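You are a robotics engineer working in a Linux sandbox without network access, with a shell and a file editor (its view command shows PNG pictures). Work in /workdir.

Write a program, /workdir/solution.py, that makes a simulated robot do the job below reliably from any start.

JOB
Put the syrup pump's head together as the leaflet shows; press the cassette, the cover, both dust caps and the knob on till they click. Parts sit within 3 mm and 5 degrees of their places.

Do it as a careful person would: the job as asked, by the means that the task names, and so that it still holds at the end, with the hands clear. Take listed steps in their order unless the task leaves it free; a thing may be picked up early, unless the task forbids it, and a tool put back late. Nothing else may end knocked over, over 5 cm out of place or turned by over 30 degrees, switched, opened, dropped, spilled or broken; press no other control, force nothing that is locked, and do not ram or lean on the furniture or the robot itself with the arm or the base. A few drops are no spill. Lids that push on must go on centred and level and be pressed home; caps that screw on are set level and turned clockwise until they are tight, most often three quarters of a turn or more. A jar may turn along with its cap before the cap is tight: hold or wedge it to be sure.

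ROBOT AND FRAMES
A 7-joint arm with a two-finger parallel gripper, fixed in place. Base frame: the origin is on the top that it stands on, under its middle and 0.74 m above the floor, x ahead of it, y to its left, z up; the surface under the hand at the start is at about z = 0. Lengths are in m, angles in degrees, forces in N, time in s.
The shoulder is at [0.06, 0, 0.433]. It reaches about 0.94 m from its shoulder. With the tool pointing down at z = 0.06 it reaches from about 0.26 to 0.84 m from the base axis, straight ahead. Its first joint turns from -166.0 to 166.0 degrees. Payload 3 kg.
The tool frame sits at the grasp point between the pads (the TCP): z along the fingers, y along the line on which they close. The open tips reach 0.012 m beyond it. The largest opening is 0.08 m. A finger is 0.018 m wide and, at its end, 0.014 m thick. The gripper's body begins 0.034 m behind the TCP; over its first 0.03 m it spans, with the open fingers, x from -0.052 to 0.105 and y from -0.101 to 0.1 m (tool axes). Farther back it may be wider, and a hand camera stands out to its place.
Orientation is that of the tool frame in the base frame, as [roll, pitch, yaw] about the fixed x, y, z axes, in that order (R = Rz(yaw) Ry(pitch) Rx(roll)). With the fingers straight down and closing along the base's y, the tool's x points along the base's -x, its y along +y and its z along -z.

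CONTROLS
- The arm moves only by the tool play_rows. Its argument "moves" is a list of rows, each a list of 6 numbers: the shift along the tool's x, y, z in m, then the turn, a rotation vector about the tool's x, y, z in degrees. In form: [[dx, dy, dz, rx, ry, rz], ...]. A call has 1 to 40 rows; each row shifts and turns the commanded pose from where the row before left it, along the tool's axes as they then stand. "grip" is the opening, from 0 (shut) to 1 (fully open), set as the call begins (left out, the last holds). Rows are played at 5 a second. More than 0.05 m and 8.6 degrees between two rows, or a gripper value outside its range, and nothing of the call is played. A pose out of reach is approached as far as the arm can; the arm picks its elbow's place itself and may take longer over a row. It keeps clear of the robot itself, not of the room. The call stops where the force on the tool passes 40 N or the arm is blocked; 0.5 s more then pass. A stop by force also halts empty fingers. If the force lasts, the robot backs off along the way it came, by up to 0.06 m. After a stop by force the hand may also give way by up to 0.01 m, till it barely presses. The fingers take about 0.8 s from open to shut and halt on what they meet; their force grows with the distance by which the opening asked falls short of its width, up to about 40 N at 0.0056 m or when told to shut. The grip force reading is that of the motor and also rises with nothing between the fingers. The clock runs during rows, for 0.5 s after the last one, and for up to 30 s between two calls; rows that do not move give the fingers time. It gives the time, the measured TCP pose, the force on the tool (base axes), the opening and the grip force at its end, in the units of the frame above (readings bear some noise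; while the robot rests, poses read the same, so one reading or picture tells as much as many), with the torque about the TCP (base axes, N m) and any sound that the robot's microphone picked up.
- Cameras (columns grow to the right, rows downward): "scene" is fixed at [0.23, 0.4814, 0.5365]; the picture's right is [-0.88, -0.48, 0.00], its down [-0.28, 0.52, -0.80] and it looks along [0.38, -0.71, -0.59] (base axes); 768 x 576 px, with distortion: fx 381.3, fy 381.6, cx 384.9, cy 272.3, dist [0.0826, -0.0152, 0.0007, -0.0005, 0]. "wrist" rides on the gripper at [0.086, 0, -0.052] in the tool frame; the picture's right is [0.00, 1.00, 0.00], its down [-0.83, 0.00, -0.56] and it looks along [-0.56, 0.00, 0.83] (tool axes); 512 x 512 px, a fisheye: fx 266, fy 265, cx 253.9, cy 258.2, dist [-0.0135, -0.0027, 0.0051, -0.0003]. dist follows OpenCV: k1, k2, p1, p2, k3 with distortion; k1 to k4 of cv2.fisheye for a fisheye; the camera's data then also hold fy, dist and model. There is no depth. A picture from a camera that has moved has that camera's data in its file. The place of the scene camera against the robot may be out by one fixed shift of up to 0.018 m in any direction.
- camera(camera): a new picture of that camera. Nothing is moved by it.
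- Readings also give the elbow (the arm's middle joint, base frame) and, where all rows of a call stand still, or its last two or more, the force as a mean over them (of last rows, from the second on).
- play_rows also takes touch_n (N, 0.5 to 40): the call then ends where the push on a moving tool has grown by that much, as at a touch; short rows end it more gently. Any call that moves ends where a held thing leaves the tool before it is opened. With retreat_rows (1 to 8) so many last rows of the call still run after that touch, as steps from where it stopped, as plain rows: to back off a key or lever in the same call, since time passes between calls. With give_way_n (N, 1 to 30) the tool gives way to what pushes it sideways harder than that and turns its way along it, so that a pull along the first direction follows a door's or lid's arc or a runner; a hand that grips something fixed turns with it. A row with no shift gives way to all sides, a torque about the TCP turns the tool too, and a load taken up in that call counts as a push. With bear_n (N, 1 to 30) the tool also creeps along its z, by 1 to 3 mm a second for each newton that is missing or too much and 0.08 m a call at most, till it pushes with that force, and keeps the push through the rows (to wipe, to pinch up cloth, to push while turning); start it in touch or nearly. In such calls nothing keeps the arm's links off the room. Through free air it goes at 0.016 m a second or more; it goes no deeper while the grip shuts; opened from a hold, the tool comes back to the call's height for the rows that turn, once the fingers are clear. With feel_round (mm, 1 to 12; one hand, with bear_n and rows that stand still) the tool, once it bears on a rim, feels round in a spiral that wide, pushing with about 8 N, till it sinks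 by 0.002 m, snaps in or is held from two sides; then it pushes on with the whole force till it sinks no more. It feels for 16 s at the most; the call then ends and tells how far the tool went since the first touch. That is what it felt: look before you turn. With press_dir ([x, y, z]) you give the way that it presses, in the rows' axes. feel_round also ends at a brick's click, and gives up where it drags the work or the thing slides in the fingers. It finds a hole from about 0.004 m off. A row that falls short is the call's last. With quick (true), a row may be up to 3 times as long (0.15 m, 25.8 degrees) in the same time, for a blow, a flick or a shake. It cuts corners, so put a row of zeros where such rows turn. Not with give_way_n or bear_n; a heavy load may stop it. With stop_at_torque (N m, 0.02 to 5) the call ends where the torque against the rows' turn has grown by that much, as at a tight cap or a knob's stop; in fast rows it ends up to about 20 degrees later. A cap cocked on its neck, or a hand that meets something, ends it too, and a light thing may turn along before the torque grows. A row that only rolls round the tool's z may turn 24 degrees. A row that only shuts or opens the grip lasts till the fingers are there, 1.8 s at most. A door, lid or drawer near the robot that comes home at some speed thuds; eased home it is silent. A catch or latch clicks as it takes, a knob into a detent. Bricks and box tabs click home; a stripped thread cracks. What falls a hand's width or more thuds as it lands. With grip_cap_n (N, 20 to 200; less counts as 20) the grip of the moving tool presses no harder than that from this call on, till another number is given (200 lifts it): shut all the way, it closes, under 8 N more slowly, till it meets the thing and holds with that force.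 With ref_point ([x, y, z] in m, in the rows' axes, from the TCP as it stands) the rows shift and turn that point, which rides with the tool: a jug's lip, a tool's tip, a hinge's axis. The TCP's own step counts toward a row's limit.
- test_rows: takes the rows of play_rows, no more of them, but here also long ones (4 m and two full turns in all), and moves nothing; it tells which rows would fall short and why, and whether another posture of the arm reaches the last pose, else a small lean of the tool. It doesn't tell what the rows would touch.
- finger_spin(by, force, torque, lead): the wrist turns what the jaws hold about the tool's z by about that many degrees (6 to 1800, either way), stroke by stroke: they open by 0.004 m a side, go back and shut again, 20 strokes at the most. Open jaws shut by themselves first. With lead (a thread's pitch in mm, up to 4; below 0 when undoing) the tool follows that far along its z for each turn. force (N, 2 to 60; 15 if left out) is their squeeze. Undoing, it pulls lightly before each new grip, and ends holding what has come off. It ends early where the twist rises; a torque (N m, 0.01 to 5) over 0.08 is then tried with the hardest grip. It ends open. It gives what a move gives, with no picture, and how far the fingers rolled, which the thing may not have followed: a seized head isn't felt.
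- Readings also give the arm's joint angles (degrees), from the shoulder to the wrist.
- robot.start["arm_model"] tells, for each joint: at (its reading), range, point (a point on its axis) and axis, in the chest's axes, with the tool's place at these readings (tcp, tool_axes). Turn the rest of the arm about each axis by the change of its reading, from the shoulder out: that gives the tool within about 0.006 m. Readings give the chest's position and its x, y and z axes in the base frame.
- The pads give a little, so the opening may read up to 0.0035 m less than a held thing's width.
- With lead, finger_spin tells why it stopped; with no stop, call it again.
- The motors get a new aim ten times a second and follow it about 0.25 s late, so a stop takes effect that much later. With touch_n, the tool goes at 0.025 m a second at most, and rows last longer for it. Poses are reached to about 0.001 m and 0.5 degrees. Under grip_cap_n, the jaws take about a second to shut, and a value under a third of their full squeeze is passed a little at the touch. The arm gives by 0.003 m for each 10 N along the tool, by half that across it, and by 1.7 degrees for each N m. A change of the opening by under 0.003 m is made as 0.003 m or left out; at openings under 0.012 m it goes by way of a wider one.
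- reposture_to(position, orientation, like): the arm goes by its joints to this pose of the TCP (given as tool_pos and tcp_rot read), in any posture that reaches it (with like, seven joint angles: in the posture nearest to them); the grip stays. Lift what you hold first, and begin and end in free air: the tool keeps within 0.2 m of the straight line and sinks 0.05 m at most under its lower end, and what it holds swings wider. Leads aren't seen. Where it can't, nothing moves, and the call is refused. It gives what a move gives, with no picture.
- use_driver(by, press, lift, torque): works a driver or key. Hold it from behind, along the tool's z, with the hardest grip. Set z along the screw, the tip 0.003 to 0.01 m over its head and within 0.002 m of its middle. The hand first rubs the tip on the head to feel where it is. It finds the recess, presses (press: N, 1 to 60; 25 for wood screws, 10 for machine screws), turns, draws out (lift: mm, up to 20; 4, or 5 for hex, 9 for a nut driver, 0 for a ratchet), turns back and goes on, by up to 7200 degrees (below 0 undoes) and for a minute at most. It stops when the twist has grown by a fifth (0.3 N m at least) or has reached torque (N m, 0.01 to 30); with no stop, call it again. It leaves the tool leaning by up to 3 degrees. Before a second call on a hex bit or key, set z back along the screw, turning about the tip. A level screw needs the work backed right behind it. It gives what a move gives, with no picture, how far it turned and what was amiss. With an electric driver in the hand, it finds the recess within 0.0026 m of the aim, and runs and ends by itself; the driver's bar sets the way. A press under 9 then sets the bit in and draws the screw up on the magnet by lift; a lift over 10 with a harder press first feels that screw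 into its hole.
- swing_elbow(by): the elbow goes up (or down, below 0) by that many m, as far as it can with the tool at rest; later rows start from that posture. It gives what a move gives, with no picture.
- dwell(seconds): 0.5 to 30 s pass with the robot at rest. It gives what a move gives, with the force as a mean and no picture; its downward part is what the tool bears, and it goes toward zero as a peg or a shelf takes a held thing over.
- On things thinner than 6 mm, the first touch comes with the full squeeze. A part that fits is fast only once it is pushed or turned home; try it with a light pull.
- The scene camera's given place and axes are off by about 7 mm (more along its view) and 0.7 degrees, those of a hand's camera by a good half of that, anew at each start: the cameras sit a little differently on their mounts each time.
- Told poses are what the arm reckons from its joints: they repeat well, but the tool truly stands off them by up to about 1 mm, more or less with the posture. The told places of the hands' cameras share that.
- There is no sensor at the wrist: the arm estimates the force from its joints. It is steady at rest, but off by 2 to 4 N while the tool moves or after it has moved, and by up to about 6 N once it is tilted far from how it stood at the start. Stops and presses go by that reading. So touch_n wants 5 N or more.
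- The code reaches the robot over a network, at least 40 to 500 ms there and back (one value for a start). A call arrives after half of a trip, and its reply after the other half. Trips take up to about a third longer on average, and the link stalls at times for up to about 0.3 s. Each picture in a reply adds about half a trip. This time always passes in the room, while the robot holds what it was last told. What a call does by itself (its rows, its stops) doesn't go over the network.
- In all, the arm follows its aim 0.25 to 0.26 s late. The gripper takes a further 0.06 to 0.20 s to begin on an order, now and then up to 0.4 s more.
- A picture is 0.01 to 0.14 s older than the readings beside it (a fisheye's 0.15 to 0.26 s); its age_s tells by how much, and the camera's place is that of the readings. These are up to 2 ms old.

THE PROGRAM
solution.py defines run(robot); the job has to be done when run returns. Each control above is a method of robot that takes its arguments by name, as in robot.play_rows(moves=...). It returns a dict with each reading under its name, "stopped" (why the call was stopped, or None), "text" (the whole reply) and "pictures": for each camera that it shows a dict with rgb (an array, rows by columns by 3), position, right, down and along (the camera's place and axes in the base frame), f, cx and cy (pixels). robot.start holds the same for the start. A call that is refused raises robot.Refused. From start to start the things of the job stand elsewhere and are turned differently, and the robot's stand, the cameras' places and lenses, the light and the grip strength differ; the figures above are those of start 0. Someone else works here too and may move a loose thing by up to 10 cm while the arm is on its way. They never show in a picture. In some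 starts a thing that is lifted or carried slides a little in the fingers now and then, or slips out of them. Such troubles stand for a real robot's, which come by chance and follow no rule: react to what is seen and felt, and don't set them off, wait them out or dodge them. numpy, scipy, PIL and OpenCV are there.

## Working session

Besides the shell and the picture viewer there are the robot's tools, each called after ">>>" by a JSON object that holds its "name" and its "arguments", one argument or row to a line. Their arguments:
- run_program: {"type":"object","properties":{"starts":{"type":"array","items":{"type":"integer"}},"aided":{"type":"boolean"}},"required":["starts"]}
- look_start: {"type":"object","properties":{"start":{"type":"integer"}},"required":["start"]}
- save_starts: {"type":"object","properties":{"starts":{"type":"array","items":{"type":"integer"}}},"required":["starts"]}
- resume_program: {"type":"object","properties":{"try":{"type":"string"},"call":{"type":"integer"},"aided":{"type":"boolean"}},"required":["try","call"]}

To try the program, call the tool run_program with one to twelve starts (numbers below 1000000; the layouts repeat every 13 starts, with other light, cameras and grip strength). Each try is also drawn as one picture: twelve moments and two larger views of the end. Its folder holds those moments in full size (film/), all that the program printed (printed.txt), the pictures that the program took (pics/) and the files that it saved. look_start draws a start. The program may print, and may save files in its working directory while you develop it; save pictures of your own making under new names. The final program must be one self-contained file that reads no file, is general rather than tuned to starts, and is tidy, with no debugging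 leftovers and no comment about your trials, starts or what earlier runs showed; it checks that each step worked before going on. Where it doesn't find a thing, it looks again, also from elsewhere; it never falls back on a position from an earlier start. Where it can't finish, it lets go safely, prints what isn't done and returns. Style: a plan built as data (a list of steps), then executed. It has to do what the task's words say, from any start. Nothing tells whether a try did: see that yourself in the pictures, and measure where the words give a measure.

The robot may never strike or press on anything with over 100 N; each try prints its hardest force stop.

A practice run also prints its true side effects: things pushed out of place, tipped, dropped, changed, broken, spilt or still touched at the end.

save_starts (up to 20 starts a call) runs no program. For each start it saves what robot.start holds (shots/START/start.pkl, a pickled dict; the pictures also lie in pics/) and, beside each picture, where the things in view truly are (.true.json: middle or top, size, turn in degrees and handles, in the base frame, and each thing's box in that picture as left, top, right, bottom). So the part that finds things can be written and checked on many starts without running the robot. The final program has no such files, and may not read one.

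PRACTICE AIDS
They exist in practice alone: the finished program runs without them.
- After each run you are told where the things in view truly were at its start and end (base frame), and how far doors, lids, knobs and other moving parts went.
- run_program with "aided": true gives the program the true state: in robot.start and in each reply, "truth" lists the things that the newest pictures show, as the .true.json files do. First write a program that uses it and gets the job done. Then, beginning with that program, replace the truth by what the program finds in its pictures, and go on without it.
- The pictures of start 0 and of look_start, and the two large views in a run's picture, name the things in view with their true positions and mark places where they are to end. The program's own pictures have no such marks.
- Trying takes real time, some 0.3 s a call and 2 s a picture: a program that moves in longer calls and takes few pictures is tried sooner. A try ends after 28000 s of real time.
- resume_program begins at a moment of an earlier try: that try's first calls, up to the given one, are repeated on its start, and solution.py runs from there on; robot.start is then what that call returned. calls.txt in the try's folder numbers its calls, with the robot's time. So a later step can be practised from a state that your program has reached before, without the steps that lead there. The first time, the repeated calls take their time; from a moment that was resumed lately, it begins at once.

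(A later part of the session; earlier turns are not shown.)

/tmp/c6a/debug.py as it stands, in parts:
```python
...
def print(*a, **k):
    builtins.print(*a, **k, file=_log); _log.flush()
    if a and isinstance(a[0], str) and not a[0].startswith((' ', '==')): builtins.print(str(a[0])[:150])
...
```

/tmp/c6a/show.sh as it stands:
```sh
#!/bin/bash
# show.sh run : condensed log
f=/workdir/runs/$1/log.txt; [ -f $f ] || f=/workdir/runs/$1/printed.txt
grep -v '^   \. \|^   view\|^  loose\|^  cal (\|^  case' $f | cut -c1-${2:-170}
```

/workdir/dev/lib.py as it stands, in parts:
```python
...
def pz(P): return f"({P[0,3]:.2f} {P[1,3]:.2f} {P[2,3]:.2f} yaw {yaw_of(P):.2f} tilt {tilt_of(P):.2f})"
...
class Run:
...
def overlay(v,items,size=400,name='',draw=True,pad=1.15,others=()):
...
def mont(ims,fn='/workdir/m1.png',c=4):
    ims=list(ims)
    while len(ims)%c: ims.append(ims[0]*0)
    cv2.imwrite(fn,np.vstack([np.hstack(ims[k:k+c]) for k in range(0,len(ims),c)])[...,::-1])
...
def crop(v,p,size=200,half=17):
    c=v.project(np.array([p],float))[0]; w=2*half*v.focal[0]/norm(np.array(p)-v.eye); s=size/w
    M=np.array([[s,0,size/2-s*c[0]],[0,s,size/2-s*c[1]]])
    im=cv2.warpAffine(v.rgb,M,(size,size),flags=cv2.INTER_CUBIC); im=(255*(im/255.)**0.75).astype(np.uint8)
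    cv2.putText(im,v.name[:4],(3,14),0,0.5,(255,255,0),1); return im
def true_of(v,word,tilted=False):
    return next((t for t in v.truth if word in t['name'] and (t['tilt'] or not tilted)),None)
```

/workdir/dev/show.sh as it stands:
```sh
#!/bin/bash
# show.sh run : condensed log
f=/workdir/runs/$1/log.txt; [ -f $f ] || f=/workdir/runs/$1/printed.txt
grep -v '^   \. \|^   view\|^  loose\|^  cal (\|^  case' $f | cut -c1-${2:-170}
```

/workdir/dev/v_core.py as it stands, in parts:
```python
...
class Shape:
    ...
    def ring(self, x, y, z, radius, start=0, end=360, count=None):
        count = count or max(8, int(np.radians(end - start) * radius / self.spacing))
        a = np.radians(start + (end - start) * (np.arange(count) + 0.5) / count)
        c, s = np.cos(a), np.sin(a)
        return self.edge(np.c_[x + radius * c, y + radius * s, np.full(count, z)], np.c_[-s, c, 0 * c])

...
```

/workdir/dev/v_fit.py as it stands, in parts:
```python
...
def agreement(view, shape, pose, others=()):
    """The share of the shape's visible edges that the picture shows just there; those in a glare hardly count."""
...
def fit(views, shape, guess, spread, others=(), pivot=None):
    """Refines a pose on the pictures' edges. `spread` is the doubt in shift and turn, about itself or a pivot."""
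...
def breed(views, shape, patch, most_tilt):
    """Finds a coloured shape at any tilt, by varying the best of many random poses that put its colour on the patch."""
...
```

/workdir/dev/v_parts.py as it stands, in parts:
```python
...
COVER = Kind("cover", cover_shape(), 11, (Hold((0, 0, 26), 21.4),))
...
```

```bash
cd /workdir/dev; ./show.sh 035_start125 150 | sed -n '/== star/,/== cassette/p'; ./show.sh 035_start125 150 | sed -n '/== knob/,$p'
```

```text
== star plate over the pins
  way 2 to (669.07 -72.29 91.22 yaw 178.83 tilt 0.00)
  swung [  -7.   39.   -0.  111.   -0.   30. -186.] 
  swung [  -7.   44.   -0.  109.   -0.   27. -186.] 
  grasp (-0.00 0.00 11.50 yaw -0.00 tilt 0.00)
  way 1 to (739.17 -74.01 54.42 yaw 178.85 tilt 0.00)
  swung [  -6.   58.   -0.   88.   -0.   34. -185.] 
  part (739.17 -74.01 18.92 yaw 178.85 tilt 0.00) -> (739.13 -74.16 18.39 yaw 178.90 tilt 0.00) [ 0.1  -0.36] [0.97, 0.74, 0.92]
  way 1 to (593.98 -78.28 151.60 yaw 178.90 tilt 0.00)
  swung [  -8.   28.   -0.  128.   -0.   24. -187.] 
DROP star plate f 0.59 at [595. -78. 140.]
star plate over the pins: the star plate slipped out of the fingers
== star plate over the pins
  way 1 to (474.24 -78.54 202.30 yaw 178.80 tilt 0.00)
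  swung [ -11.    7.   -0.  152.   -0.   21. -190.] 
  way 1 to (542.44 -73.85 141.92 yaw 175.36 tilt 0.00)
  swung [  -9.   24.   -0.  138.   -0.   18. -184.] 
  grasp (0.00 0.00 11.50 yaw 0.00 tilt 15.00)
  way 1 to (619.60 -80.49 44.65 yaw 175.51 tilt 15.00)
  swung [  -7.   49.   -1.  105.   -1.   41. -183.] 
  part (613.41 -80.01 9.96 yaw 175.51 tilt 0.00) -> (613.40 -80.17 10.07 yaw 175.46 tilt 0.17) [-0.02 -0.19] [0.97, 0.93, 0.94]
  way 1 to (683.58 68.00 39.82 yaw -180.00 tilt 14.89)
  swung [   5.   57.    1.   88.    1.   49. -175.] 
  way 1 to (614.15 68.04 82.00 yaw 179.96 tilt 0.00)
  swung [   7.   40.   -0.  121.   -0.   19. -173.] 
  grasp (0.00 0.00 11.50 yaw 0.00 tilt 0.00)
  part (684.03 68.01 9.76 yaw -179.62 tilt 0.00) -> (684.07 67.94 10.27 yaw -179.63 tilt 0.25) [-0.05 -0.06] [0.95, 0.94, 0.95]
  way 2 to (421.39 -86.43 143.39 yaw -175.72 tilt 0.03)
  swung [   3.   41.    3.  108.   -4.   31. -171.] 
  swung [ -13.   13.   -0.  159.   -0.    7. -198.] 
  base (491.19 -81.20 73.39 yaw -175.75 tilt 0.00) -> (491.59 -80.99 73.06 yaw -176.38 tilt 0.00) 0.85
  way 1 to (492.04 -80.87 133.88 yaw -176.35 tilt 0.42)
  swung [ -10.   21.   -1.  147.   -1.   12. -194.] 
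  base (491.58 -81.14 73.69 yaw -176.63 tilt 0.00) [0.83, 0.68]
  held [0.44 0.19 0.42] [-0.09 -0.1  -0.16] 0.83 0.83 kept
  gap 0.06
  gap 0.06
  gap 0.06
  gap 0.06
  way 1 to (421.64 -78.46 161.69 yaw 177.81 tilt 0.00)
  swung [ -12.    9.   -0.  160.   -0.   10. -190.] 
  seated (0.54 0.27 -0.85 yaw -91.09 tilt 0.00) [0.76, 0.8]
  way 1 to (488.91 -151.09 161.69 yaw -92.19 tilt 0.00)
  swung [-19.  17.  -0. 145.  -0.  17.  73.] 
  seated (0.11 0.19 -0.46 yaw -0.77 tilt 0.00) [0.75, 0.64, 0.59]
== cassette onto the posts
== knob onto the spindle
  grasp (0.00 0.00 17.00 yaw 105.00 tilt 0.00)
  way 2 to (432.20 67.32 50.98 yaw -76.08 tilt 0.00)
  swung [ 10.  26.  -0. 155.   0.  -0.  86.] 
  swung [ 10.  34.  -0. 151.   0.  -6.  86.] 
  part (432.20 67.32 9.98 yaw 178.92 tilt 0.00) -> (432.47 67.45 10.31 yaw 178.92 tilt 0.00) [0.27 0.05] [0.91, 0.88, 1.0]
  way 1 to (418.28 23.91 133.58 yaw -76.08 tilt 0.00)
  swung [  4.  15.  -0. 161.  -0.   4.  80.] 
DROP knob f 0.44 at [418.  24. 117.]
knob onto the spindle: the knob slipped out of the fingers
== knob onto the spindle
  way 1 to (417.36 -98.79 138.20 yaw -76.00 tilt 0.00)
  swung [-15.  15.  -0. 159.  -0.   6.  61.] 
  seated (0.92 0.35 1.60 yaw 0.00 tilt 0.00) [0.36, 0.07]
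  seated (0.90 0.39 1.66 yaw 0.00 tilt 0.00) [0.37, 0.08, 0.07]
  seated (0.44 0.32 5.05 yaw 0.00 tilt 0.00) [0.31, 0.08, 0.02, 0.09]
knob onto the spindle: the knob is not on its seat
== knob onto the spindle
  way 1 to (416.46 88.26 67.06 yaw 88.92 tilt 0.00)
  swung [ 14.  30.  -0. 155.   0.  -5. -75.] 
  mouth 1.12 [ -5.23  17.9  -94.68]
  grasp (0.00 0.00 17.00 yaw -90.00 tilt 30.00)
  way 2 to (415.62 30.69 47.97 yaw 88.92 tilt 30.00)
  swung [ 41.  33. -21. 155.  -1.   5. -66.] 
  swung [ 63.  45. -37. 150.  -0.   9. -58.] 
  part (415.39 18.69 10.18 yaw 178.92 tilt 0.00) -> (415.32 18.65 10.53 yaw 178.92 tilt 0.00) [-0.24  0.1 ] [1.0, 0.98, 1.0]
  no posture (402.62 -3.48 132.90 yaw 119.23 tilt 30.20)
  no posture (402.62 -3.48 182.90 yaw 119.23 tilt 30.20)
  way 3 to (497.88 -30.39 152.90 yaw 29.23 tilt 30.20)
  swung [ 40.  21. -29. 143. -13.  41. -37.] 
  swung [  8.  20.  -7. 129. -13.  58. -19.] 
  swung [  8.  26.  -7. 129. -13.  54. -18.] 
  base (491.50 -80.60 72.90 yaw 178.92 tilt 0.00) -> (491.87 -80.57 71.96 yaw 179.05 tilt 0.00) 1.0
  way 4 to (400.78 -31.28 115.13 yaw 119.36 tilt 30.20)
  swung [  8.  20.  -7. 129. -13.  59. -19.] 
  swung [ 40.  15. -31. 151.  -8.  30. -58.] 
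  swung [ 62.  22. -47. 161.   4.  11. -83.] 
  swung [  63.   39.  -40.  166.   19.  -19. -108.] 
  base (491.39 -80.82 71.79 yaw 178.78 tilt 0.00) [0.92, 0.98]
  held [ 0.    0.44 -1.43] [ 0. -0.  0.] 0.94 0.94 kept
  gap 3.38
  gap 3.38
  gap 3.28
  gap 3.18
  gap 3.38
  gap 3.38
  way 2 to (366.38 30.28 137.09 yaw 119.11 tilt 0.00)
  swung [  52.   16.  -37.  171.   13.   -2. -114.] 
  swung [   6.   11.   -0.  170.    0.   -0. -113.] 
  seated (-0.26 -0.20 -0.16 yaw 0.00 tilt 0.00) [0.56, 0.93]
  way 1 to (400.43 -30.88 116.49 yaw 103.78 tilt 0.00)
  swung [  -5.   18.   -0.  163.    0.   -1. -109.] 
  pressed True 0.11290666831121143
  way 1 to (383.74 37.10 137.09 yaw 103.80 tilt 0.00)
  swung [  7.  12.  -0. 167.  -0.   2. -97.] 
  seated (-0.32 0.28 -0.33 yaw 0.00 tilt 0.00) [0.71, 0.76]
```

View /workdir/runs/035_start125/film.png

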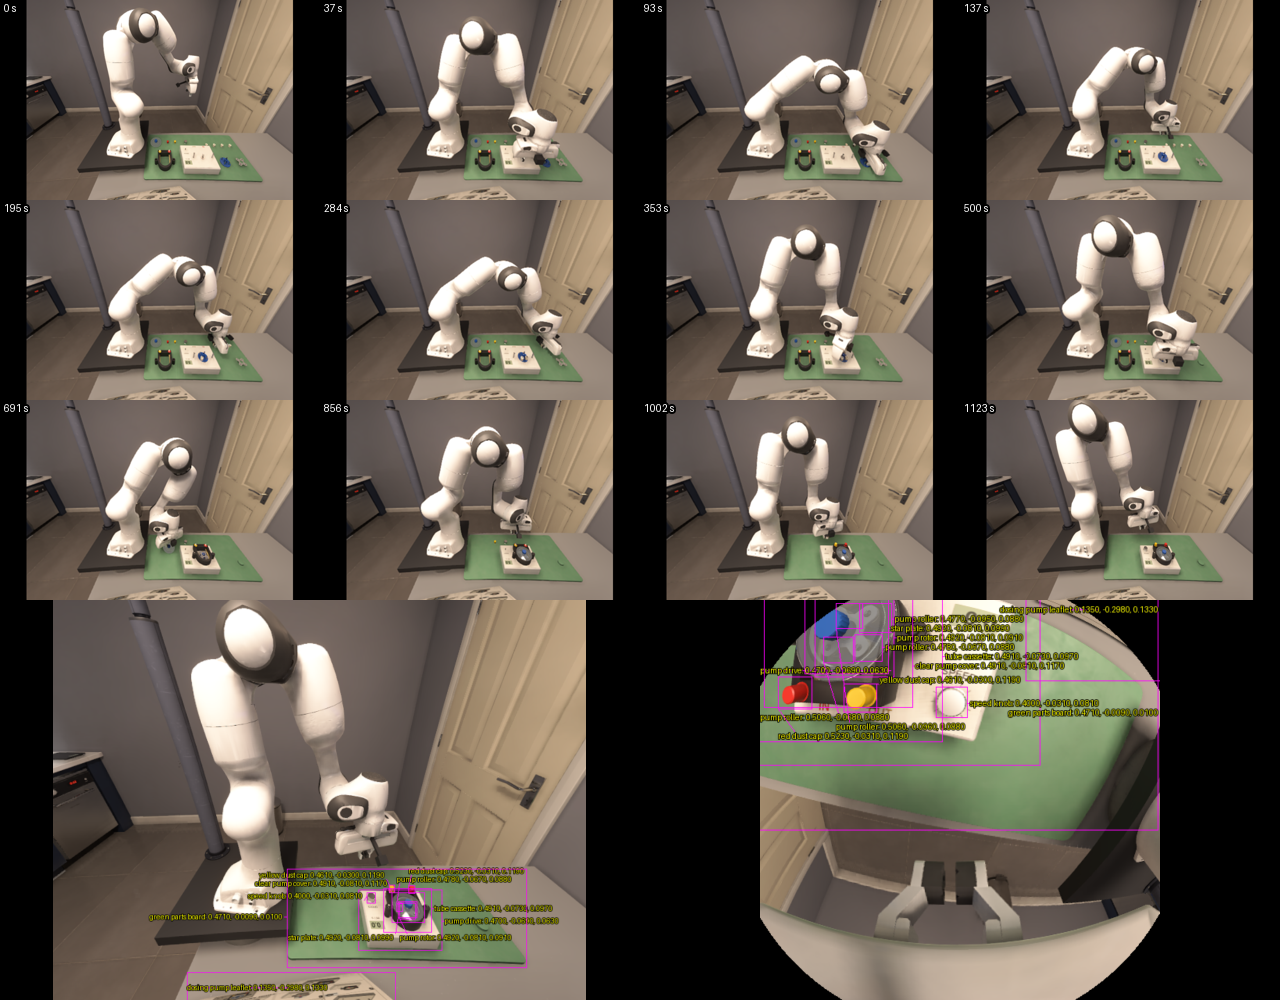

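```bash
cd /workdir/dev; cat lib.py | head -80; ls ../runs/035_start125 | grep -i star; cat > t.py <<'E'
from lib import *
R=Run('/workdir/runs/035_start125')
import glob,os
names=sorted(os.path.basename(f) for f in glob.glob('/workdir/runs/035_start125/v*.pkl'))
for i,n in enumerate(names):
    if 'star' in n:
        v=R[i]
        print(n,[{k:x for k,x in t.items() if k not in('box',)} for t in v.truth if 'star' in t['name']])
E
python3 t.py
```

```text
"""offline: the program's code in one namespace plus loaders"""
import pickle,glob,os,sys
_src=''.join(open(f'/workdir/dev/{n}.py').read() for n in open('/workdir/dev/order.txt').read().split())
VERBOSE=True
exec(compile(_src,'solution','exec'))
np.set_printoptions(precision=2,suppress=True,linewidth=170)
def pz(P): return f"({P[0,3]:.2f} {P[1,3]:.2f} {P[2,3]:.2f} yaw {yaw_of(P):.2f} tilt {tilt_of(P):.2f})"
def load1(f,corr=None,off=None):
    d=pickle.load(open(f,'rb')); v=View(d['pic']); v.name=f.split('/')[-1]; r=d['reply']
    v.truth=d['truth']; v.reply=r; v.opening=r['opening']*1000
    if v.fisheye:
        v.tool=frame(np.array(r['tool_pos'])*1000); v.tool[:3,:3]=Rotation.from_euler('xyz',r['tcp_rot'],degrees=True).as_matrix()
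        v.occluders=[(hand_shape(v.opening),v.tool)]
        v.pose=shifted(v.told,-(d['off'] if off is None else off))@(d['corr'] if corr is None else corr)
    return v
class Run:
    def __init__(s,path): s.f={int(f.split('/')[-1][1:4]):f for f in glob.glob(path+'/v*.pkl')}; s.c={}
    def __getitem__(s,i):
        if i not in s.c: s.c[i]=load1(s.f[i])
        return s.c[i]
    def __len__(s): return len(s.f)
def overlay(v,items,size=400,name='',draw=True,pad=1.15,others=()):
    allp=[visible_edges(v,shape,pose,others)[1] for shape,pose in items]
    px=np.vstack(allp)
    if len(px)==0: return np.zeros((size,size,3),np.uint8)
    c=(px.min(0)+px.max(0))/2; w=(px.max(0)-px.min(0)).max()*pad+8; s=size/w
    M=np.array([[s,0,size/2-s*c[0]],[0,s,size/2-s*c[1]]])
    im=cv2.warpAffine(v.rgb,M,(size,size),flags=cv2.INTER_CUBIC); im=(255*(im/255.)**0.8).astype(np.uint8)
    if draw:
        for p in px@M[:,:2].T+M[:,2]: cv2.circle(im,(int(round(p[0]*8)),int(round(p[1]*8))),7,(255,0,255),-1,cv2.LINE_AA,3)
    cv2.putText(im,name or v.name[:-4],(3,14),0,0.5,(255,255,0),1)
    return im
def mont(ims,fn='/workdir/m1.png',c=4):
    ims=list(ims)
    while len(ims)%c: ims.append(ims[0]*0)
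    cv2.imwrite(fn,np.vstack([np.hstack(ims[k:k+c]) for k in range(0,len(ims),c)])[...,::-1])
KINDS={k.name:k for k in (ROTOR,ROLLER,STAR,CASSETTE,COVER,RED_CAP,YELLOW_CAP,KNOB)}
class FakeArm(Arm):
    def __init__(s): s.chain=Chain(pickle.load(open('/workdir/shots/0/start.pkl','rb'))); s.shoulder=np.array([60,0,433.]); s.roll_range=[-208,118]; s.opening=30
def job_at(R,i):
    st=pickle.load(open(R.f[i],'rb'))['state']; j=Job.__new__(Job); j.arm=FakeArm(); b=j.bench=Bench()
    b.drive,b.mat=st['drive'],st['mat']; b.built={PLAN[k]:p for k,p in st['built'].items()}
    b.loose=[Part(KINDS[n],p,q) for n,p,q in st['loose']]
    j.part=st['part'] and Part(KINDS[st['part']],None); j.held=st['held']; j.arm.aim=j.arm.pose=R[i].tool; j.arm.opening=R[i].opening; j.arm.joints=np.array(R[i].reply['joint angles'])
    return j
def crop(v,p,size=200,half=17):
    c=v.project(np.array([p],float))[0]; w=2*half*v.focal[0]/norm(np.array(p)-v.eye); s=size/w
    M=np.array([[s,0,size/2-s*c[0]],[0,s,size/2-s*c[1]]])
    im=cv2.warpAffine(v.rgb,M,(size,size),flags=cv2.INTER_CUBIC); im=(255*(im/255.)**0.75).astype(np.uint8)
    cv2.putText(im,v.name[:4],(3,14),0,0.5,(255,255,0),1); return im
def true_of(v,word,tilted=False):
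    return next((t for t in v.truth if word in t['name'] and (t['tilt'] or not tilted)),None)
v056_starplate.pkl
v057_starplate.pkl
v058_starplate.pkl
v059_starplate.pkl
v060_starplate.pkl
v061_starplate.pkl
v062_starplate.pkl
v063_starplate.pkl
v064_starplate.pkl
v065_starplate.pkl
v066_starplate.pkl
v067_starplate.pkl
v068_starplate.pkl
v069_starplate.pkl
v056_starplate.pkl [{'name': 'star plate', 'centre': [0.739, -0.074, 0.021], 'size': [0.043, 0.041, 0.004], 'yaw': 179.0, 'tilt': 0, 'foot_top_z': [0.019, 0.023]}]
v057_starplate.pkl [{'name': 'star plate', 'centre': [0.739, -0.074, 0.021], 'size': [0.043, 0.041, 0.004], 'yaw': 179.0, 'tilt': 0, 'foot_top_z': [0.019, 0.023]}]
v058_starplate.pkl [{'name': 'star plate', 'centre': [0.613, -0.08, 0.012], 'size': [0.043, 0.041, 0.004], 'yaw': -5.0, 'tilt': 180, 'foot_top_z': [0.01, 0.014]}]
v059_starplate.pkl [{'name': 'star plate', 'centre': [0.613, -0.08, 0.012], 'size': [0.043, 0.041, 0.004], 'yaw': -5.0, 'tilt': 180, 'foot_top_z': [0.01, 0.014]}]
v060_starplate.pkl [{'name': 'star plate', 'centre': [0.613, -0.08, 0.012], 'size': [0.043, 0.041, 0.004], 'yaw': -5.0, 'tilt': 180, 'foot_top_z': [0.01, 0.014]}]
v061_starplate.pkl [{'name': 'star plate', 'centre': [0.683, 0.068, 0.012], 'size': [0.043, 0.041, 0.004], 'yaw': 0.0, 'tilt': 180, 'foot_top_z': [0.01, 0.014]}]
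v062_starplate.pkl [{'name': 'star plate', 'centre': [0.683, 0.068, 0.012], 'size': [0.043, 0.041, 0.004], 'yaw': 0.0, 'tilt': 180, 'foot_top_z': [0.01, 0.014]}]
v063_starplate.pkl [{'name': 'star plate', 'centre': [0.421, -0.086, 0.132], 'size': [0.043, 0.041, 0.004], 'yaw': 4.0, 'tilt': 180, 'foot_top_z': [0.13, 0.134]}]
v064_starplate.pkl [{'name': 'star plate', 'centre': [0.492, -0.081, 0.123], 'size': [0.043, 0.041, 0.004], 'yaw': 4.0, 'tilt': 180, 'foot_top_z': [0.12, 0.125]}]
v065_starplate.pkl [{'name': 'star plate', 'centre': [0.492, -0.081, 0.112], 'size': [0.043, 0.041, 0.004], 'yaw': 3.0, 'tilt': 180, 'foot_top_z': [0.11, 0.114]}]
v066_starplate.pkl [{'name': 'star plate', 'centre': [0.492, -0.081, 0.099], 'size': [0.043, 0.041, 0.004], 'yaw': 3.0, 'tilt': 180, 'foot_top_z': [0.097, 0.101]}]
v067_starplate.pkl [{'name': 'star plate', 'centre': [0.492, -0.081, 0.099], 'size': [0.043, 0.041, 0.004], 'yaw': -2.0, 'tilt': 180, 'foot_top_z': [0.097, 0.101]}]
v068_starplate.pkl [{'name': 'star plate', 'centre': [0.492, -0.081, 0.099], 'size': [0.043, 0.041, 0.004], 'yaw': -2.0, 'tilt': 180, 'foot_top_z': [0.097, 0.101]}]
v069_starplate.pkl [{'name': 'star plate', 'centre': [0.492, -0.081, 0.099], 'size': [0.043, 0.041, 0.004], 'yaw': -2.0, 'tilt': 180, 'foot_top_z': [0.097, 0.101]}]
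```

```bash
cd /workdir/dev; mkdir -p old/c9a; cp v_*.py old/c9a/; for f in v_*.py; do awk -v f=$f 'length>120 && !/#D$/{print f":"NR": "length": "$0}' $f; done
python3 - <<'E'
import ast,re
src=''.join(open(f'/workdir/dev/{n}.py').read() for n in open('/workdir/dev/order.txt').read().split())
src=''.join(l for l in src.splitlines(True) if not l.rstrip().endswith('#D'))
t=ast.parse(src)
names=set()
for n in ast.walk(t):
    if isinstance(n,(ast.FunctionDef,ast.ClassDef)): names.add(n.name)
    if isinstance(n,ast.alias): names.add((n.asname or n.name).split('.')[0])
    if isinstance(n,ast.Name) and isinstance(n.ctx,ast.Store): names.add(n.id)
    if isinstance(n,ast.Attribute) and isinstance(n.ctx,ast.Store): names.add(n.attr)
for n in sorted(names):
    c=len(re.findall(r'\b'+n+r'\b',src))
    if c<2: print(n,c)
# unused args/locals per function
for f in ast.walk(t):
    if isinstance(f,ast.FunctionDef):
        st={n.id for n in ast.walk(f) if isinstance(n,ast.Name) and isinstance(n.ctx,ast.Store)}|{a.arg for a in f.args.args}
        ld={n.id for n in ast.walk(f) if isinstance(n,ast.Name) and isinstance(n.ctx,ast.Load)}
        u=st-ld-{'_'}
        if u: print(f.name,u)
E
```

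```text
v_job.py:90: 121:                 yield 45 + abs(lean) / 4 - spare / 2, Hold((0, 0, 0), kind.holds[0].width, spare=spare, firm=False), pose
v_job.py:160: 125:         pose = fit([top, close], part.shape, part.pose, (2, 2, 1.5, tilt, tilt, 3 * bool(kind.period or part.lying)), others)
v_parts.py:190: 122:     Step("yellow cap onto the yellow port", YELLOW_CAP, CASSETTE, (PORT_X, PORT_Y, 38.4), 12, 315, Hold((0, 0, 17.2), 0)),
run 1
sample {'self'}
sight_seat {'arm'}
```

>>> {"name": "run_program", "arguments": {
  "starts": [118,126,128,129],
  "aided": true
}}

```text
start 118: the program ran to its end; ended at 1108 s after 633 calls; force stops 0; side effects: none; picture: runs/036_start118/film.png
truly, at the start (base frame, m): pump drive middle [0.468, -0.077, 0.063], turned -180.0 degrees; pump rotor middle [0.643, -0.076, 0.027], turned -180.0 degrees; pump roller middle [0.737, 0.035, 0.019], turned 90.0 degrees; pump roller middle [0.682, 0.034, 0.019], turned 90.0 degrees; pump roller middle [0.627, 0.034, 0.019], turned 90.0 degrees; pump roller middle [0.572, 0.034, 0.019], turned 90.0 degrees; star plate middle [0.738, -0.075, 0.021], turned -180.0 degrees; tube cassette middle [0.263, -0.08, 0.035], turned -180.0 degrees; clear pump cover middle [0.202, 0.056, 0.023], turned 90.0 degrees; red dust cap middle [0.292, 0.057, 0.019], turned 90.0 degrees; yellow dust cap middle [0.347, 0.057, 0.019], turned 90.0 degrees; speed knob middle [0.427, 0.058, 0.019], turned 90.0 degrees; green parts board middle [0.467, -0.017, 0.01], turned -180.0 degrees
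truly, at the end (base frame, m): pump drive middle [0.468, -0.077, 0.063], turned -180.0 degrees; pump rotor middle [0.49, -0.089, 0.091], turned -179.0 degrees; pump roller middle [0.476, -0.075, 0.088], turned 92.0 degrees; pump roller middle [0.505, -0.074, 0.088], turned -45.0 degrees; pump roller middle [0.505, -0.102, 0.088], turned 137.0 degrees; star plate middle [0.491, -0.088, 0.099], turned -178.0 degrees; tube cassette middle [0.49, -0.081, 0.097], turned -180.0 degrees; clear pump cover middle [0.49, -0.089, 0.117], turned -120.0 degrees; red dust cap middle [0.521, -0.038, 0.119], turned 31.0 degrees; yellow dust cap middle [0.459, -0.038, 0.119], turned 151.0 degrees; speed knob middle [0.41, 0.091, 0.021], turned -151.0 degrees; dosing pump leaflet middle [0.151, -0.301, 0.133], turned -179.0 degrees
DROP star plate f 0.52 at
star plate over the pins: the star plate slipped out of the fingers
DROP cassette f 0.32 at
cassette onto the posts: the cassette slipped out of the fingers
cassette onto the posts: the cassette is not where it was
DROP cover f 0.03 at
cover onto the cassette: the cover slipped out of the fingers
DROP red cap f 0.66 at
red cap onto the red port: the red cap slipped out of the fingers
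red cap onto the red port: the fingers met something beside the red cap
DROP yellow cap f 0.29 at
yellow cap onto the yellow port: the yellow cap slipped out of the fingers
DROP knob f 0.60 at
knob onto the spindle: the knob slipped out of the fingers
knob onto the spindle: the knob is not on its seat
knob onto the spindle: the knob is not where it was
knob onto the spindle: the knob is not where it was
knob onto the spindle: the knob is not where it was
knob onto the spindle: the knob is not where it was
knob onto the spindle: the knob is not where it was
knob onto the spindle: the knob is not where it was
Stopped: gave up after 8 tries. Not done: knob onto the spindle

start 126: the program ran to its end; ended at 1014 s after 438 calls; force stops 0; side effects: none; picture: runs/036_start126/film.png
truly, at the start (base frame, m): pump drive middle [0.3, -0.414, 0.063], turned 135.0 degrees; pump rotor middle [0.424, -0.537, 0.027], turned 135.0 degrees; pump roller middle [0.569, -0.527, 0.019], turned 45.0 degrees; pump roller middle [0.53, -0.488, 0.019], turned 45.0 degrees; pump roller middle [0.491, -0.449, 0.019], turned 45.0 degrees; pump roller middle [0.452, -0.41, 0.019], turned 45.0 degrees; star plate middle [0.491, -0.605, 0.021], turned 135.0 degrees; tube cassette middle [0.154, -0.27, 0.035], turned 135.0 degrees; clear pump cover middle [0.209, -0.131, 0.023], turned 45.0 degrees; red dust cap middle [0.272, -0.195, 0.019], turned 45.0 degrees; yellow dust cap middle [0.311, -0.233, 0.019], turned 45.0 degrees; speed knob middle [0.368, -0.29, 0.019], turned 45.0 degrees; dosing pump leaflet middle [-0.1, -0.36, 0.133], turned 146.0 degrees; tonic syrup canister middle [-0.188, -0.583, 0.043], turned -45.0 degrees; lime syrup canister middle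 [-0.241, -0.53, 0.043], turned -45.0 degrees; three line pump unit middle [-0.081, -0.689, 0.03], turned -45.0 degrees
truly, at the end (base frame, m): pump drive middle [0.3, -0.414, 0.063], turned 135.0 degrees; pump rotor middle [0.307, -0.438, 0.091], turned 134.0 degrees; pump roller middle [0.308, -0.418, 0.088], turned 49.0 degrees; pump roller middle [0.328, -0.438, 0.088], turned 83.0 degrees; pump roller middle [0.307, -0.458, 0.088], turned 90.0 degrees; star plate middle [0.308, -0.438, 0.099], turned 134.0 degrees; tube cassette middle [0.313, -0.432, 0.097], turned 135.0 degrees; clear pump cover middle [0.253, -0.276, 0.046], turned 43.0 degrees; red dust cap middle [0.272, -0.195, 0.019], turned 45.0 degrees; yellow dust cap middle [0.311, -0.233, 0.019], turned 45.0 degrees; speed knob middle [0.368, -0.29, 0.019], turned 45.0 degrees; green parts board middle [0.343, -0.371, 0.01], turned 135.0 degrees; dosing pump leaflet middle [-0.1, -0.36, 0.133], turned 146.0 degrees
DROP star plate f 0.43 at
star plate over the pins: the star plate slipped out of the fingers
DROP cassette f 0.46 at
cassette onto the posts: the cassette slipped out of the fingers
DROP cover f 0.45 at
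cover onto the cassette: the cover slipped out of the fingers
cover onto the cassette: the cover is not where it was
cover onto the cassette: the cover is not where it was
cover onto the cassette: the cover is not where it was
cover onto the cassette: the cover is not where it was
cover onto the cassette: no cover is to be seen
cover onto the cassette: the cover is not where it was
cover onto the cassette: the cover is not where it was
Stopped: gave up after 8 tries. Not done: cover onto the cassette; red cap onto the red port; yellow cap onto the yellow port; knob onto the spindle

start 128: the program ran to its end; ended at 1072 s after 648 calls; force stops 0; side effects: none; picture: runs/036_start128/film.png
truly, at the start (base frame, m): pump drive middle [0.48, -0.075, 0.063], turned -179.0 degrees; pump rotor middle [0.655, -0.071, 0.027], turned -179.0 degrees; pump roller middle [0.748, 0.041, 0.019], turned 91.0 degrees; pump roller middle [0.693, 0.04, 0.019], turned 91.0 degrees; pump roller middle [0.638, 0.038, 0.019], turned 91.0 degrees; pump roller middle [0.583, 0.037, 0.019], turned 91.0 degrees; star plate middle [0.75, -0.069, 0.021], turned -179.0 degrees; tube cassette middle [0.276, -0.082, 0.035], turned -179.0 degrees; clear pump cover middle [0.212, 0.053, 0.023], turned 91.0 degrees; red dust cap middle [0.302, 0.055, 0.019], turned 91.0 degrees; yellow dust cap middle [0.357, 0.057, 0.019], turned 91.0 degrees; speed knob middle [0.437, 0.059, 0.019], turned 91.0 degrees; green parts board middle [0.479, -0.015, 0.01], turned -179.0 degrees
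truly, at the end (base frame, m): pump drive middle [0.481, -0.075, 0.063], turned -179.0 degrees; pump rotor middle [0.503, -0.087, 0.091], turned -179.0 degrees; pump roller middle [0.49, -0.101, 0.088], turned 88.0 degrees; pump roller middle [0.489, -0.074, 0.088], turned 94.0 degrees; pump roller middle [0.517, -0.073, 0.088], turned -114.0 degrees; star plate middle [0.504, -0.087, 0.099], turned -179.0 degrees; tube cassette middle [0.503, -0.079, 0.097], turned -179.0 degrees; clear pump cover middle [0.503, -0.087, 0.117], turned 26.0 degrees; red dust cap middle [0.533, -0.036, 0.12], turned 166.0 degrees; yellow dust cap middle [0.471, -0.036, 0.12], turned 75.0 degrees; speed knob middle [0.41, -0.041, 0.081], turned 15.0 degrees; green parts board middle [0.479, -0.015, 0.01], turned -179.0 degrees
DROP roller f 0.11 at
second roller onto its pin: the roller slipped out of the fingers
DROP star plate f 0.28 at
star plate over the pins: the star plate slipped out of the fingers
DROP cassette f 0.64 at
cassette onto the posts: the cassette slipped out of the fingers
DROP cover f 0.35 at
cover onto the cassette: the cover slipped out of the fingers
DROP red cap f 0.08 at
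red cap onto the red port: the red cap slipped out of the fingers
DROP yellow cap f 0.62 at
yellow cap onto the yellow port: the yellow cap slipped out of the fingers
yellow cap onto the yellow port: the yellow cap is not on its seat
yellow cap onto the yellow port: the yellow cap is not where it was
DROP knob f 0.36 at
knob onto the spindle: the knob slipped out of the fingers
knob onto the spindle: the arm can't get there

start 129: the program ran to its end; ended at 1398 s after 780 calls; force stops 0; side effects: none; picture: runs/036_start129/film.png
truly, at the start (base frame, m): pump drive middle [0.453, -0.124, 0.063], turned 180.0 degrees; pump rotor middle [0.628, -0.125, 0.027], turned 180.0 degrees; pump roller middle [0.724, -0.015, 0.019], turned 90.0 degrees; pump roller middle [0.669, -0.015, 0.019], turned 90.0 degrees; pump roller middle [0.614, -0.015, 0.019], turned 90.0 degrees; pump roller middle [0.559, -0.014, 0.019], turned 90.0 degrees; star plate middle [0.723, -0.125, 0.021], turned 180.0 degrees; tube cassette middle [0.248, -0.125, 0.035], turned 180.0 degrees; clear pump cover middle [0.189, 0.013, 0.023], turned 90.0 degrees; red dust cap middle [0.279, 0.012, 0.019], turned 90.0 degrees; yellow dust cap middle [0.334, 0.012, 0.019], turned 90.0 degrees; speed knob middle [0.414, 0.011, 0.019], turned 90.0 degrees; green parts board middle [0.453, -0.064, 0.01], turned 180.0 degrees
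truly, at the end (base frame, m): pump drive middle [0.453, -0.124, 0.063], turned 180.0 degrees; pump rotor middle [0.475, -0.136, 0.091], turned 180.0 degrees; pump roller middle [0.461, -0.121, 0.088], turned 94.0 degrees; pump roller middle [0.489, -0.121, 0.088], turned 132.0 degrees; pump roller middle [0.461, -0.15, 0.088], turned 43.0 degrees; star plate middle [0.475, -0.135, 0.099], turned 179.0 degrees; tube cassette middle [0.475, -0.128, 0.097], turned 180.0 degrees; clear pump cover middle [0.475, -0.136, 0.117], turned -69.0 degrees; red dust cap middle [0.507, -0.085, 0.12], turned -16.0 degrees; yellow dust cap middle [0.444, -0.085, 0.12], turned 135.0 degrees; speed knob middle [0.383, -0.088, 0.081], turned 150.0 degrees; green parts board middle [0.453, -0.064, 0.01], turned 180.0 degrees; dosing pump leaflet middle [0.239, -0.352, 0.133], turned 175.0 degrees
DROP roller f 0.15 at
second roller onto its pin: the roller slipped out of the fingers
DROP cassette f 0.56 at
cassette onto the posts: the cassette slipped out of the fingers
cassette onto the posts: there is no room to set the cassette down
cassette onto the posts: the cassette is not where it was
DROP cover f 0.65 at
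cover onto the cassette: the cover slipped out of the fingers
cover onto the cassette: the cover is not where it was
DROP red cap f 0.41 at
red cap onto the red port: the red cap slipped out of the fingers
DROP yellow cap f 0.41 at
yellow cap onto the yellow port: the yellow cap slipped out of the fingers
DROP knob f 0.50 at
knob onto the spindle: the knob slipped out of the fingers
knob onto the spindle: the knob is not on its seat
```

```bash
cd /workdir/dev; grep -v '^   \. \|swung\|^  way' ../runs/036_start118/log.txt | sed -n '/== knob/,$p' | cut -c1-170 | head -70; echo ------; grep -v '^   \. \|swung\|^  way' ../runs/036_start126/log.txt | sed -n '/DROP cover/,$p' | cut -c1-170 | head -70
```

```text
== knob onto the spindle
   view 129
  grasp (0.00 0.00 17.00 yaw 105.00 tilt 0.00)
   view 130
  part (422.56 57.21 9.94 yaw -179.75 tilt 0.00) -> (422.56 57.08 10.40 yaw -179.75 tilt 0.00) [-0.05 -0.08] [0.94, 0.93, 0.86]
DROP knob f 0.60 at [408.  -2. 110.]
knob onto the spindle: the knob slipped out of the fingers
== knob onto the spindle
   view 131
   view 132
  seated (-0.56 -0.23 6.17 yaw 0.00 tilt 0.00) [0.33, 0.05]
   view 133
  seated (0.08 0.18 5.61 yaw 0.00 tilt 0.00) [0.28, 0.1, 0.01]
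   view 134
  seated (-0.17 -0.38 6.32 yaw 0.00 tilt 0.00) [0.27, 0.09, 0.04, 0.06]
   view 135
  loose [('knob', 359, -210, 12, 1.06)]
knob onto the spindle: the knob is not on its seat
== knob onto the spindle
   view 136
knob onto the spindle: the knob is not where it was
== knob onto the spindle
   view 137
knob onto the spindle: the knob is not where it was
== knob onto the spindle
   view 138
knob onto the spindle: the knob is not where it was
== knob onto the spindle
   view 139
knob onto the spindle: the knob is not where it was
== knob onto the spindle
   view 140
knob onto the spindle: the knob is not where it was
== knob onto the spindle
   view 141
knob onto the spindle: the knob is not where it was
Stopped: gave up after 8 tries. Not done: knob onto the spindle
------
DROP cover f 0.45 at [ 255. -270.  101.]
cover onto the cassette: the cover slipped out of the fingers
== cover onto the cassette
   view 81
  loose [('knob', 368, -290, 10, 1.87), ('red cap', 273, -195, 10, 1.64), ('knob', 254, -427, 72, 1.59), ('yellow cap', 312, -234, 10, 1.53)]
   view 82
  loose [('knob', 368, -290, 10, 1.87), ('red cap', 273, -195, 10, 1.64), ('knob', 254, -427, 72, 1.59), ('yellow cap', 312, -234, 10, 1.53)]
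   view 83
  loose [('red cap', 273, -195, 10, 1.63), ('knob', 254, -427, 72, 1.59), ('knob', 368, -290, 10, 1.58), ('yellow cap', 312, -234, 10, 1.38)]
   view 84
  loose [('knob', 369, -290, 10, 1.87), ('red cap', 273, -194, 10, 1.66), ('knob', 254, -427, 72, 1.59), ('yellow cap', 312, -233, 10, 1.5), ('cover', 242, -269, 10, 1.09
   view 85
  askew [ 260. -279.   52.] 4 429 1.08 0.78 (247.80 -268.71 30.30 yaw 144.74 tilt 14.79)
  askew [ 245. -276.   28.] 4 82 1.04 0.55 (253.20 -275.68 29.86 yaw -170.28 tilt 16.21)
  askew [ 249. -272.   76.] 3 2 1.08 0.76 (247.52 -268.45 30.41 yaw -95.16 tilt 15.94)
  askew [ 270. -289.   10.] 2 37 0.91 0.35 (258.07 -281.70 2.85 yaw 60.25 tilt 18.67)
  askew [ 258. -260.   10.] 2 1 0.81 0.5 (229.66 -247.41 9.11 yaw -179.38 tilt 82.95)
  askew [ 245. -264.  103.] 2 16 1.0 0.62 (250.71 -272.84 51.87 yaw -155.08 tilt 20.92)
cover onto the cassette: the cover is not where it was
== cover onto the cassette
   view 86
  askew [ 260. -279.   52.] 4 438 1.07 0.77 (246.72 -269.02 30.59 yaw 23.58 tilt 16.27)
  askew [ 245. -276.   28.] 4 96 1.05 0.77 (247.22 -269.36 30.51 yaw 44.38 tilt 14.30)
  askew [ 249. -272.   76.] 3 2 1.1 0.65 (248.97 -270.75 31.37 yaw 86.51 tilt 6.51)
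  askew [ 266. -289.   10.] 2 22 0.91 0.25 (260.90 -279.97 5.51 yaw -98.44 tilt 15.22)
  askew [ 258. -260.   10.] 2 1 0.8 0.34 (234.41 -243.27 4.76 yaw -84.63 tilt 86.33)
  askew [ 245. -264.  103.] 2 7 0.92 0.36 (253.24 -274.04 56.62 yaw -92.69 tilt 29.64)
cover onto the cassette: the cover is not where it was
== cover onto the cassette
   view 87
  askew [ 260. -279.   52.] 5 430 1.08 0.52 (249.71 -270.08 31.69 yaw -147.34 tilt 6.49)
  askew [ 245. -276.   28.] 5 91 0.97 0.5 (255.78 -275.69 27.55 yaw -155.10 tilt 19.44)
  askew [ 249. -272.   76.] 4 24 1.13 0.36 (252.71 -272.93 31.81 yaw 176.70 tilt 7.07)
  askew [ 266. -277.   10.] 3 4 0.82 0.27 (256.26 -286.26 8.38 yaw 143.24 tilt 28.75)
  askew [ 245. -264.  103.] 2 7 0.92 0.36 (253.24 -274.04 56.62 yaw -92.69 tilt 29.64)
  askew [ 251. -253.   10.] 2 17 0.92 0.37 (249.21 -260.52 5.65 yaw -8.27 tilt 18.44)
cover onto the cassette: the cover is not where it was
== cover onto the cassette
   view 88
  loose [('knob', 369, -290, 10, 1.87), ('red cap', 273, -194, 9, 1.7), ('knob', 254, -427, 72, 1.59), ('yellow cap', 313, -233, 9, 1.56)]
   view 89
  loose [('knob', 369, -290, 10, 1.87), ('red cap', 273, -195, 9, 1.63), ('knob', 254, -427, 72, 1.59), ('yellow cap', 312, -234, 10, 1.46)]
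   view 90
  loose [('knob', 368, -290, 10, 1.88), ('red cap', 273, -194, 10, 1.66), ('knob', 254, -427, 72, 1.59), ('yellow cap', 312, -233, 10, 1.5)]
  askew [ 260. -279.   52.] 5 432 1.08 0.51 (249.14 -271.06 30.86 yaw -101.45 tilt 4.91)
  askew [ 245. -276.   28.] 5 95 0.97 0.73 (259.89 -281.47 35.78 yaw 48.79 tilt 41.65)
  askew [ 249. -272.   76.] 4 25 1.13 0.38 (253.06 -273.64 32.05 yaw 17.96 tilt 8.61)
  askew [ 266. -277.   10.] 3 4 0.84 0.26 (257.73 -286.49 7.60 yaw -46.50 tilt 30.35)
  askew [ 316. -438.  109.] 2 22 0.79 0.37 (294.09 -454.10 91.38 yaw 62.33 tilt 53.29)
  askew [ 245. -264.  103.] 2 6 0.9 0.37 (255.01 -275.04 58.20 yaw -110.87 tilt 35.39)
  askew [ 251. -253.   10.] 2 17 0.92 0.37 (249.21 -260.52 5.65 yaw -8.27 tilt 18.44)
   view 91
  loose [('knob', 368, -290, 10, 1.88), ('red cap', 273, -194, 10, 1.66), ('knob', 254, -427, 72, 1.59), ('yellow cap', 312, -233, 10, 1.5)]
   view 92
  loose [('knob', 368, -290, 10, 1.6), ('knob', 254, -427, 72, 1.59), ('red cap', 273, -195, 10, 1.58), ('yellow cap', 312, -234, 10, 1.48)]
   view 93
  loose [('knob', 368, -290, 10, 1.88), ('red cap', 273, -195, 10, 1.66), ('knob', 254, -427, 72, 1.59), ('yellow cap', 312, -233, 10, 1.49)]
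   view 94
  loose [('knob', 368, -290, 10, 1.88), ('red cap', 273, -195, 10, 1.66), ('knob', 254, -427, 72, 1.59), ('yellow cap', 312, -233, 10, 1.49)]
   view 95
  loose [('knob', 368, -290, 10, 1.88), ('red cap', 273, -195, 10, 1.66), ('knob', 254, -427, 72, 1.59), ('yellow cap', 312, -233, 10, 1.49)]
   view 96
  loose [('knob', 368, -290, 10, 1.88), ('red cap', 273, -195, 10, 1.66), ('knob', 254, -427, 72, 1.59), ('yellow cap', 312, -233, 10, 1.49)]
   view 97
  loose [('knob', 368, -290, 10, 1.76), ('knob', 254, -427, 72, 1.59), ('yellow cap', 312, -234, 10, 1.54), ('red cap', 273, -195, 10, 1.54)]
   view 98
  loose [('knob', 369, -290, 10, 1.87), ('knob', 254, -427, 72, 1.59), ('red cap', 273, -195, 10, 1.54), ('yellow cap', 312, -233, 10, 1.29)]
  askew [ 255. -279.   55.] 8 323 0.98 0.58 (248.92 -270.57 32.52 yaw 130.73 tilt 6.85)
  askew [ 245. -272.   31.] 7 97 0.98 0.49 (255.67 -275.60 27.98 yaw 116.65 tilt 19.06)
  askew [ 308. -442.  109.] 6 11 0.76 0.27 (310.34 -436.51 77.86 yaw -87.91 tilt 3.08)
```

```bash
cd /workdir/dev; cat > t.py <<'E'
from lib import *
ims=[]
R=Run('/workdir/runs/036_start118')
for i in range(131,139):
    v=R[i]; t=true_of(v,'knob'); print(i,t and (t['centre'],t['tilt'],t['yaw']))
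    ims.append(cv2.putText(cv2.resize(v.rgb,(320,320)),str(i),(5,20),0,0.6,(255,255,0),2))
R=Run('/workdir/runs/036_start126')
for i in (81,84,85,86):
    v=R[i]; t=true_of(v,'cover'); print(i,t and (t['centre'],t['tilt'],t['yaw']))
    ims.append(crop(v,np.array(t['centre'])*1000,320,70))
mont(ims)
E
python3 t.py
```

```text
131 ([0.41, 0.091, 0.021], 90, -151.0)
132 ([0.41, 0.091, 0.021], 90, -151.0)
133 ([0.41, 0.091, 0.021], 90, -151.0)
134 ([0.41, 0.091, 0.021], 90, -151.0)
135 ([0.41, 0.091, 0.021], 90, -151.0)
136 ([0.41, 0.091, 0.021], 90, -151.0)
137 ([0.41, 0.091, 0.021], 90, -151.0)
138 ([0.41, 0.091, 0.021], 90, -151.0)
81 ([0.253, -0.276, 0.046], 48, 43.0)
84 ([0.253, -0.276, 0.046], 48, 43.0)
85 ([0.253, -0.276, 0.046], 48, 43.0)
86 ([0.253, -0.276, 0.046], 48, 43.0)
```

View /workdir/m1.png

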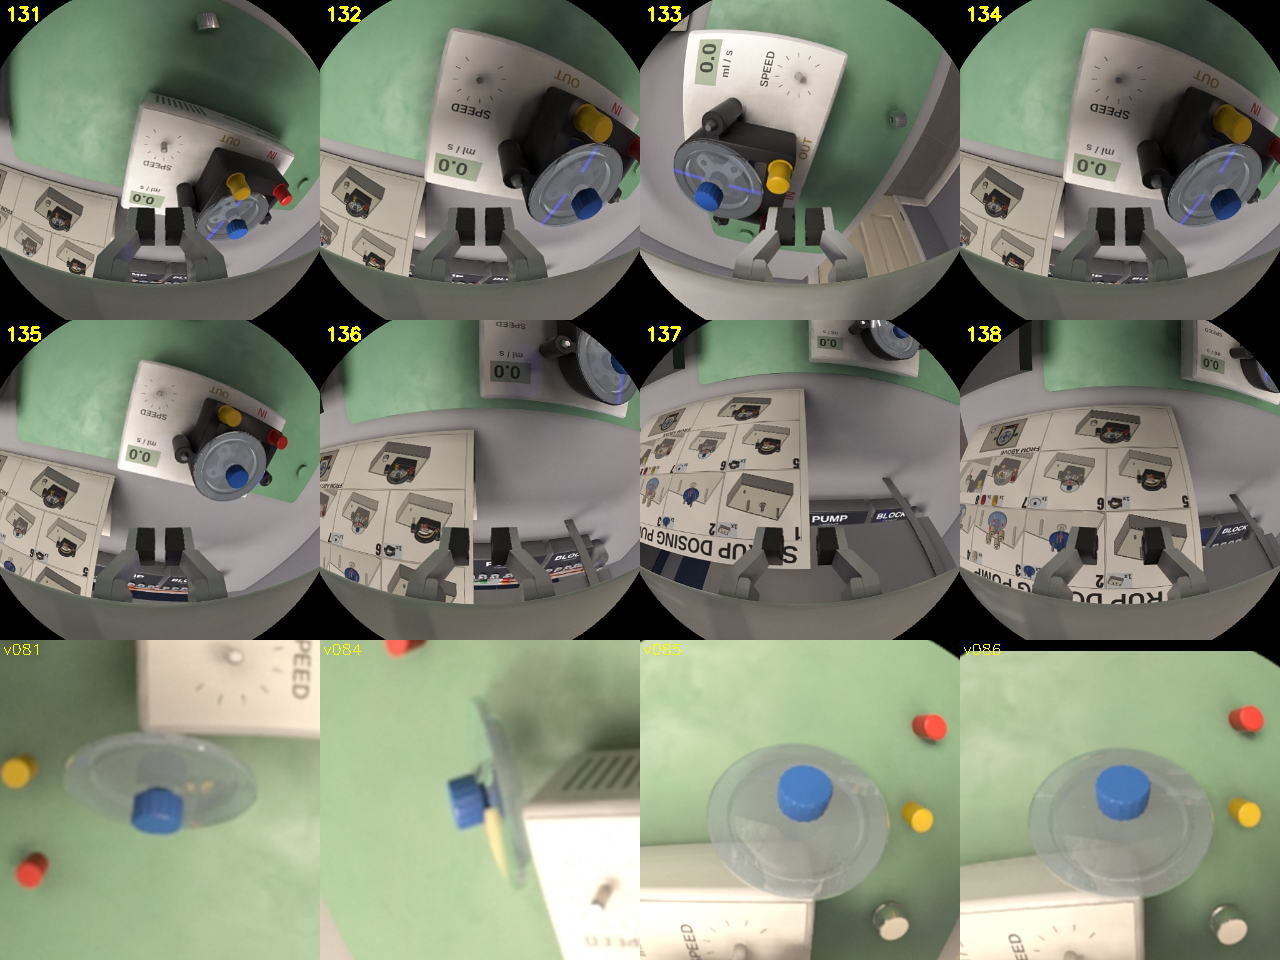

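```bash
cd /workdir/dev; cat > t.py <<'E'
from lib import *
import time
R=Run('/workdir/runs/036_start126')
ims=[]
def rimmed(z,r,sp):
    s=copy.deepcopy(COVER.shape); s.ring(0,0,z,r,count=sp); return s
for z,r in ((9.6,42),(8,42)):
  sh=rimmed(z,r,130)
  for ids in ((85,84,81),(84,81,83),(86,85,84)):
    vs=[R[i] for i in ids]
    patch=np.array([245,-268,58.])+np.random.default_rng(0).normal(0,5,(300,3))
    t0=time.time(); score,g=breed(vs,sh,patch,70)
    p=fit(vs,sh,g,(3,3,3,5,5,5))
    print(z,ids,round(score,2),pz(g),pz(p),[round(agreement(v,sh,p),2) for v in vs],[round(agreement(v,COVER.shape,p),2) for v in vs],round(time.time()-t0,1))
    if z==9.6 and len(ims)<8: ims+=[overlay(v,[(sh,p)],320) for v in vs]
mont(ims[:8])
E
python3 t.py
```

```text
9.6 (85, 84, 81) 0.97 (260.58 -283.07 36.74 yaw 139.79 tilt 48.90) (260.44 -283.49 37.61 yaw 139.57 tilt 49.44) [0.95, 0.83, 0.8] [0.99, 1.04, 0.94] 2.0
9.6 (84, 81, 83) 0.99 (260.38 -283.17 35.75 yaw 143.80 tilt 47.29) (260.29 -283.43 37.23 yaw 146.14 tilt 49.10) [0.77, 0.78, 0.9] [1.0, 0.9, 0.98] 1.7
9.6 (86, 85, 84) 1.02 (260.37 -283.91 37.34 yaw -5.26 tilt 50.66) (260.44 -283.51 37.66 yaw -4.55 tilt 49.36) [0.95, 0.97, 0.81] [1.02, 1.04, 1.0] 1.7
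8 (85, 84, 81) 0.98 (260.10 -283.25 36.11 yaw 169.52 tilt 46.42) (260.05 -283.19 36.06 yaw 176.96 tilt 46.47) [0.83, 0.68, 0.94] [0.87, 0.62, 1.0] 1.7
8 (84, 81, 83) 1.0 (260.62 -283.24 36.41 yaw 167.69 tilt 45.59) (259.84 -283.26 35.76 yaw 162.47 tilt 46.37) [0.65, 0.95, 0.87] [0.56, 1.03, 0.94] 1.6
8 (86, 85, 84) 1.0 (259.80 -283.41 36.46 yaw -96.90 tilt 46.90) (260.41 -283.72 37.34 yaw -94.95 tilt 49.66) [0.9, 0.89, 0.82] [0.99, 1.0, 1.0] 1.7
```

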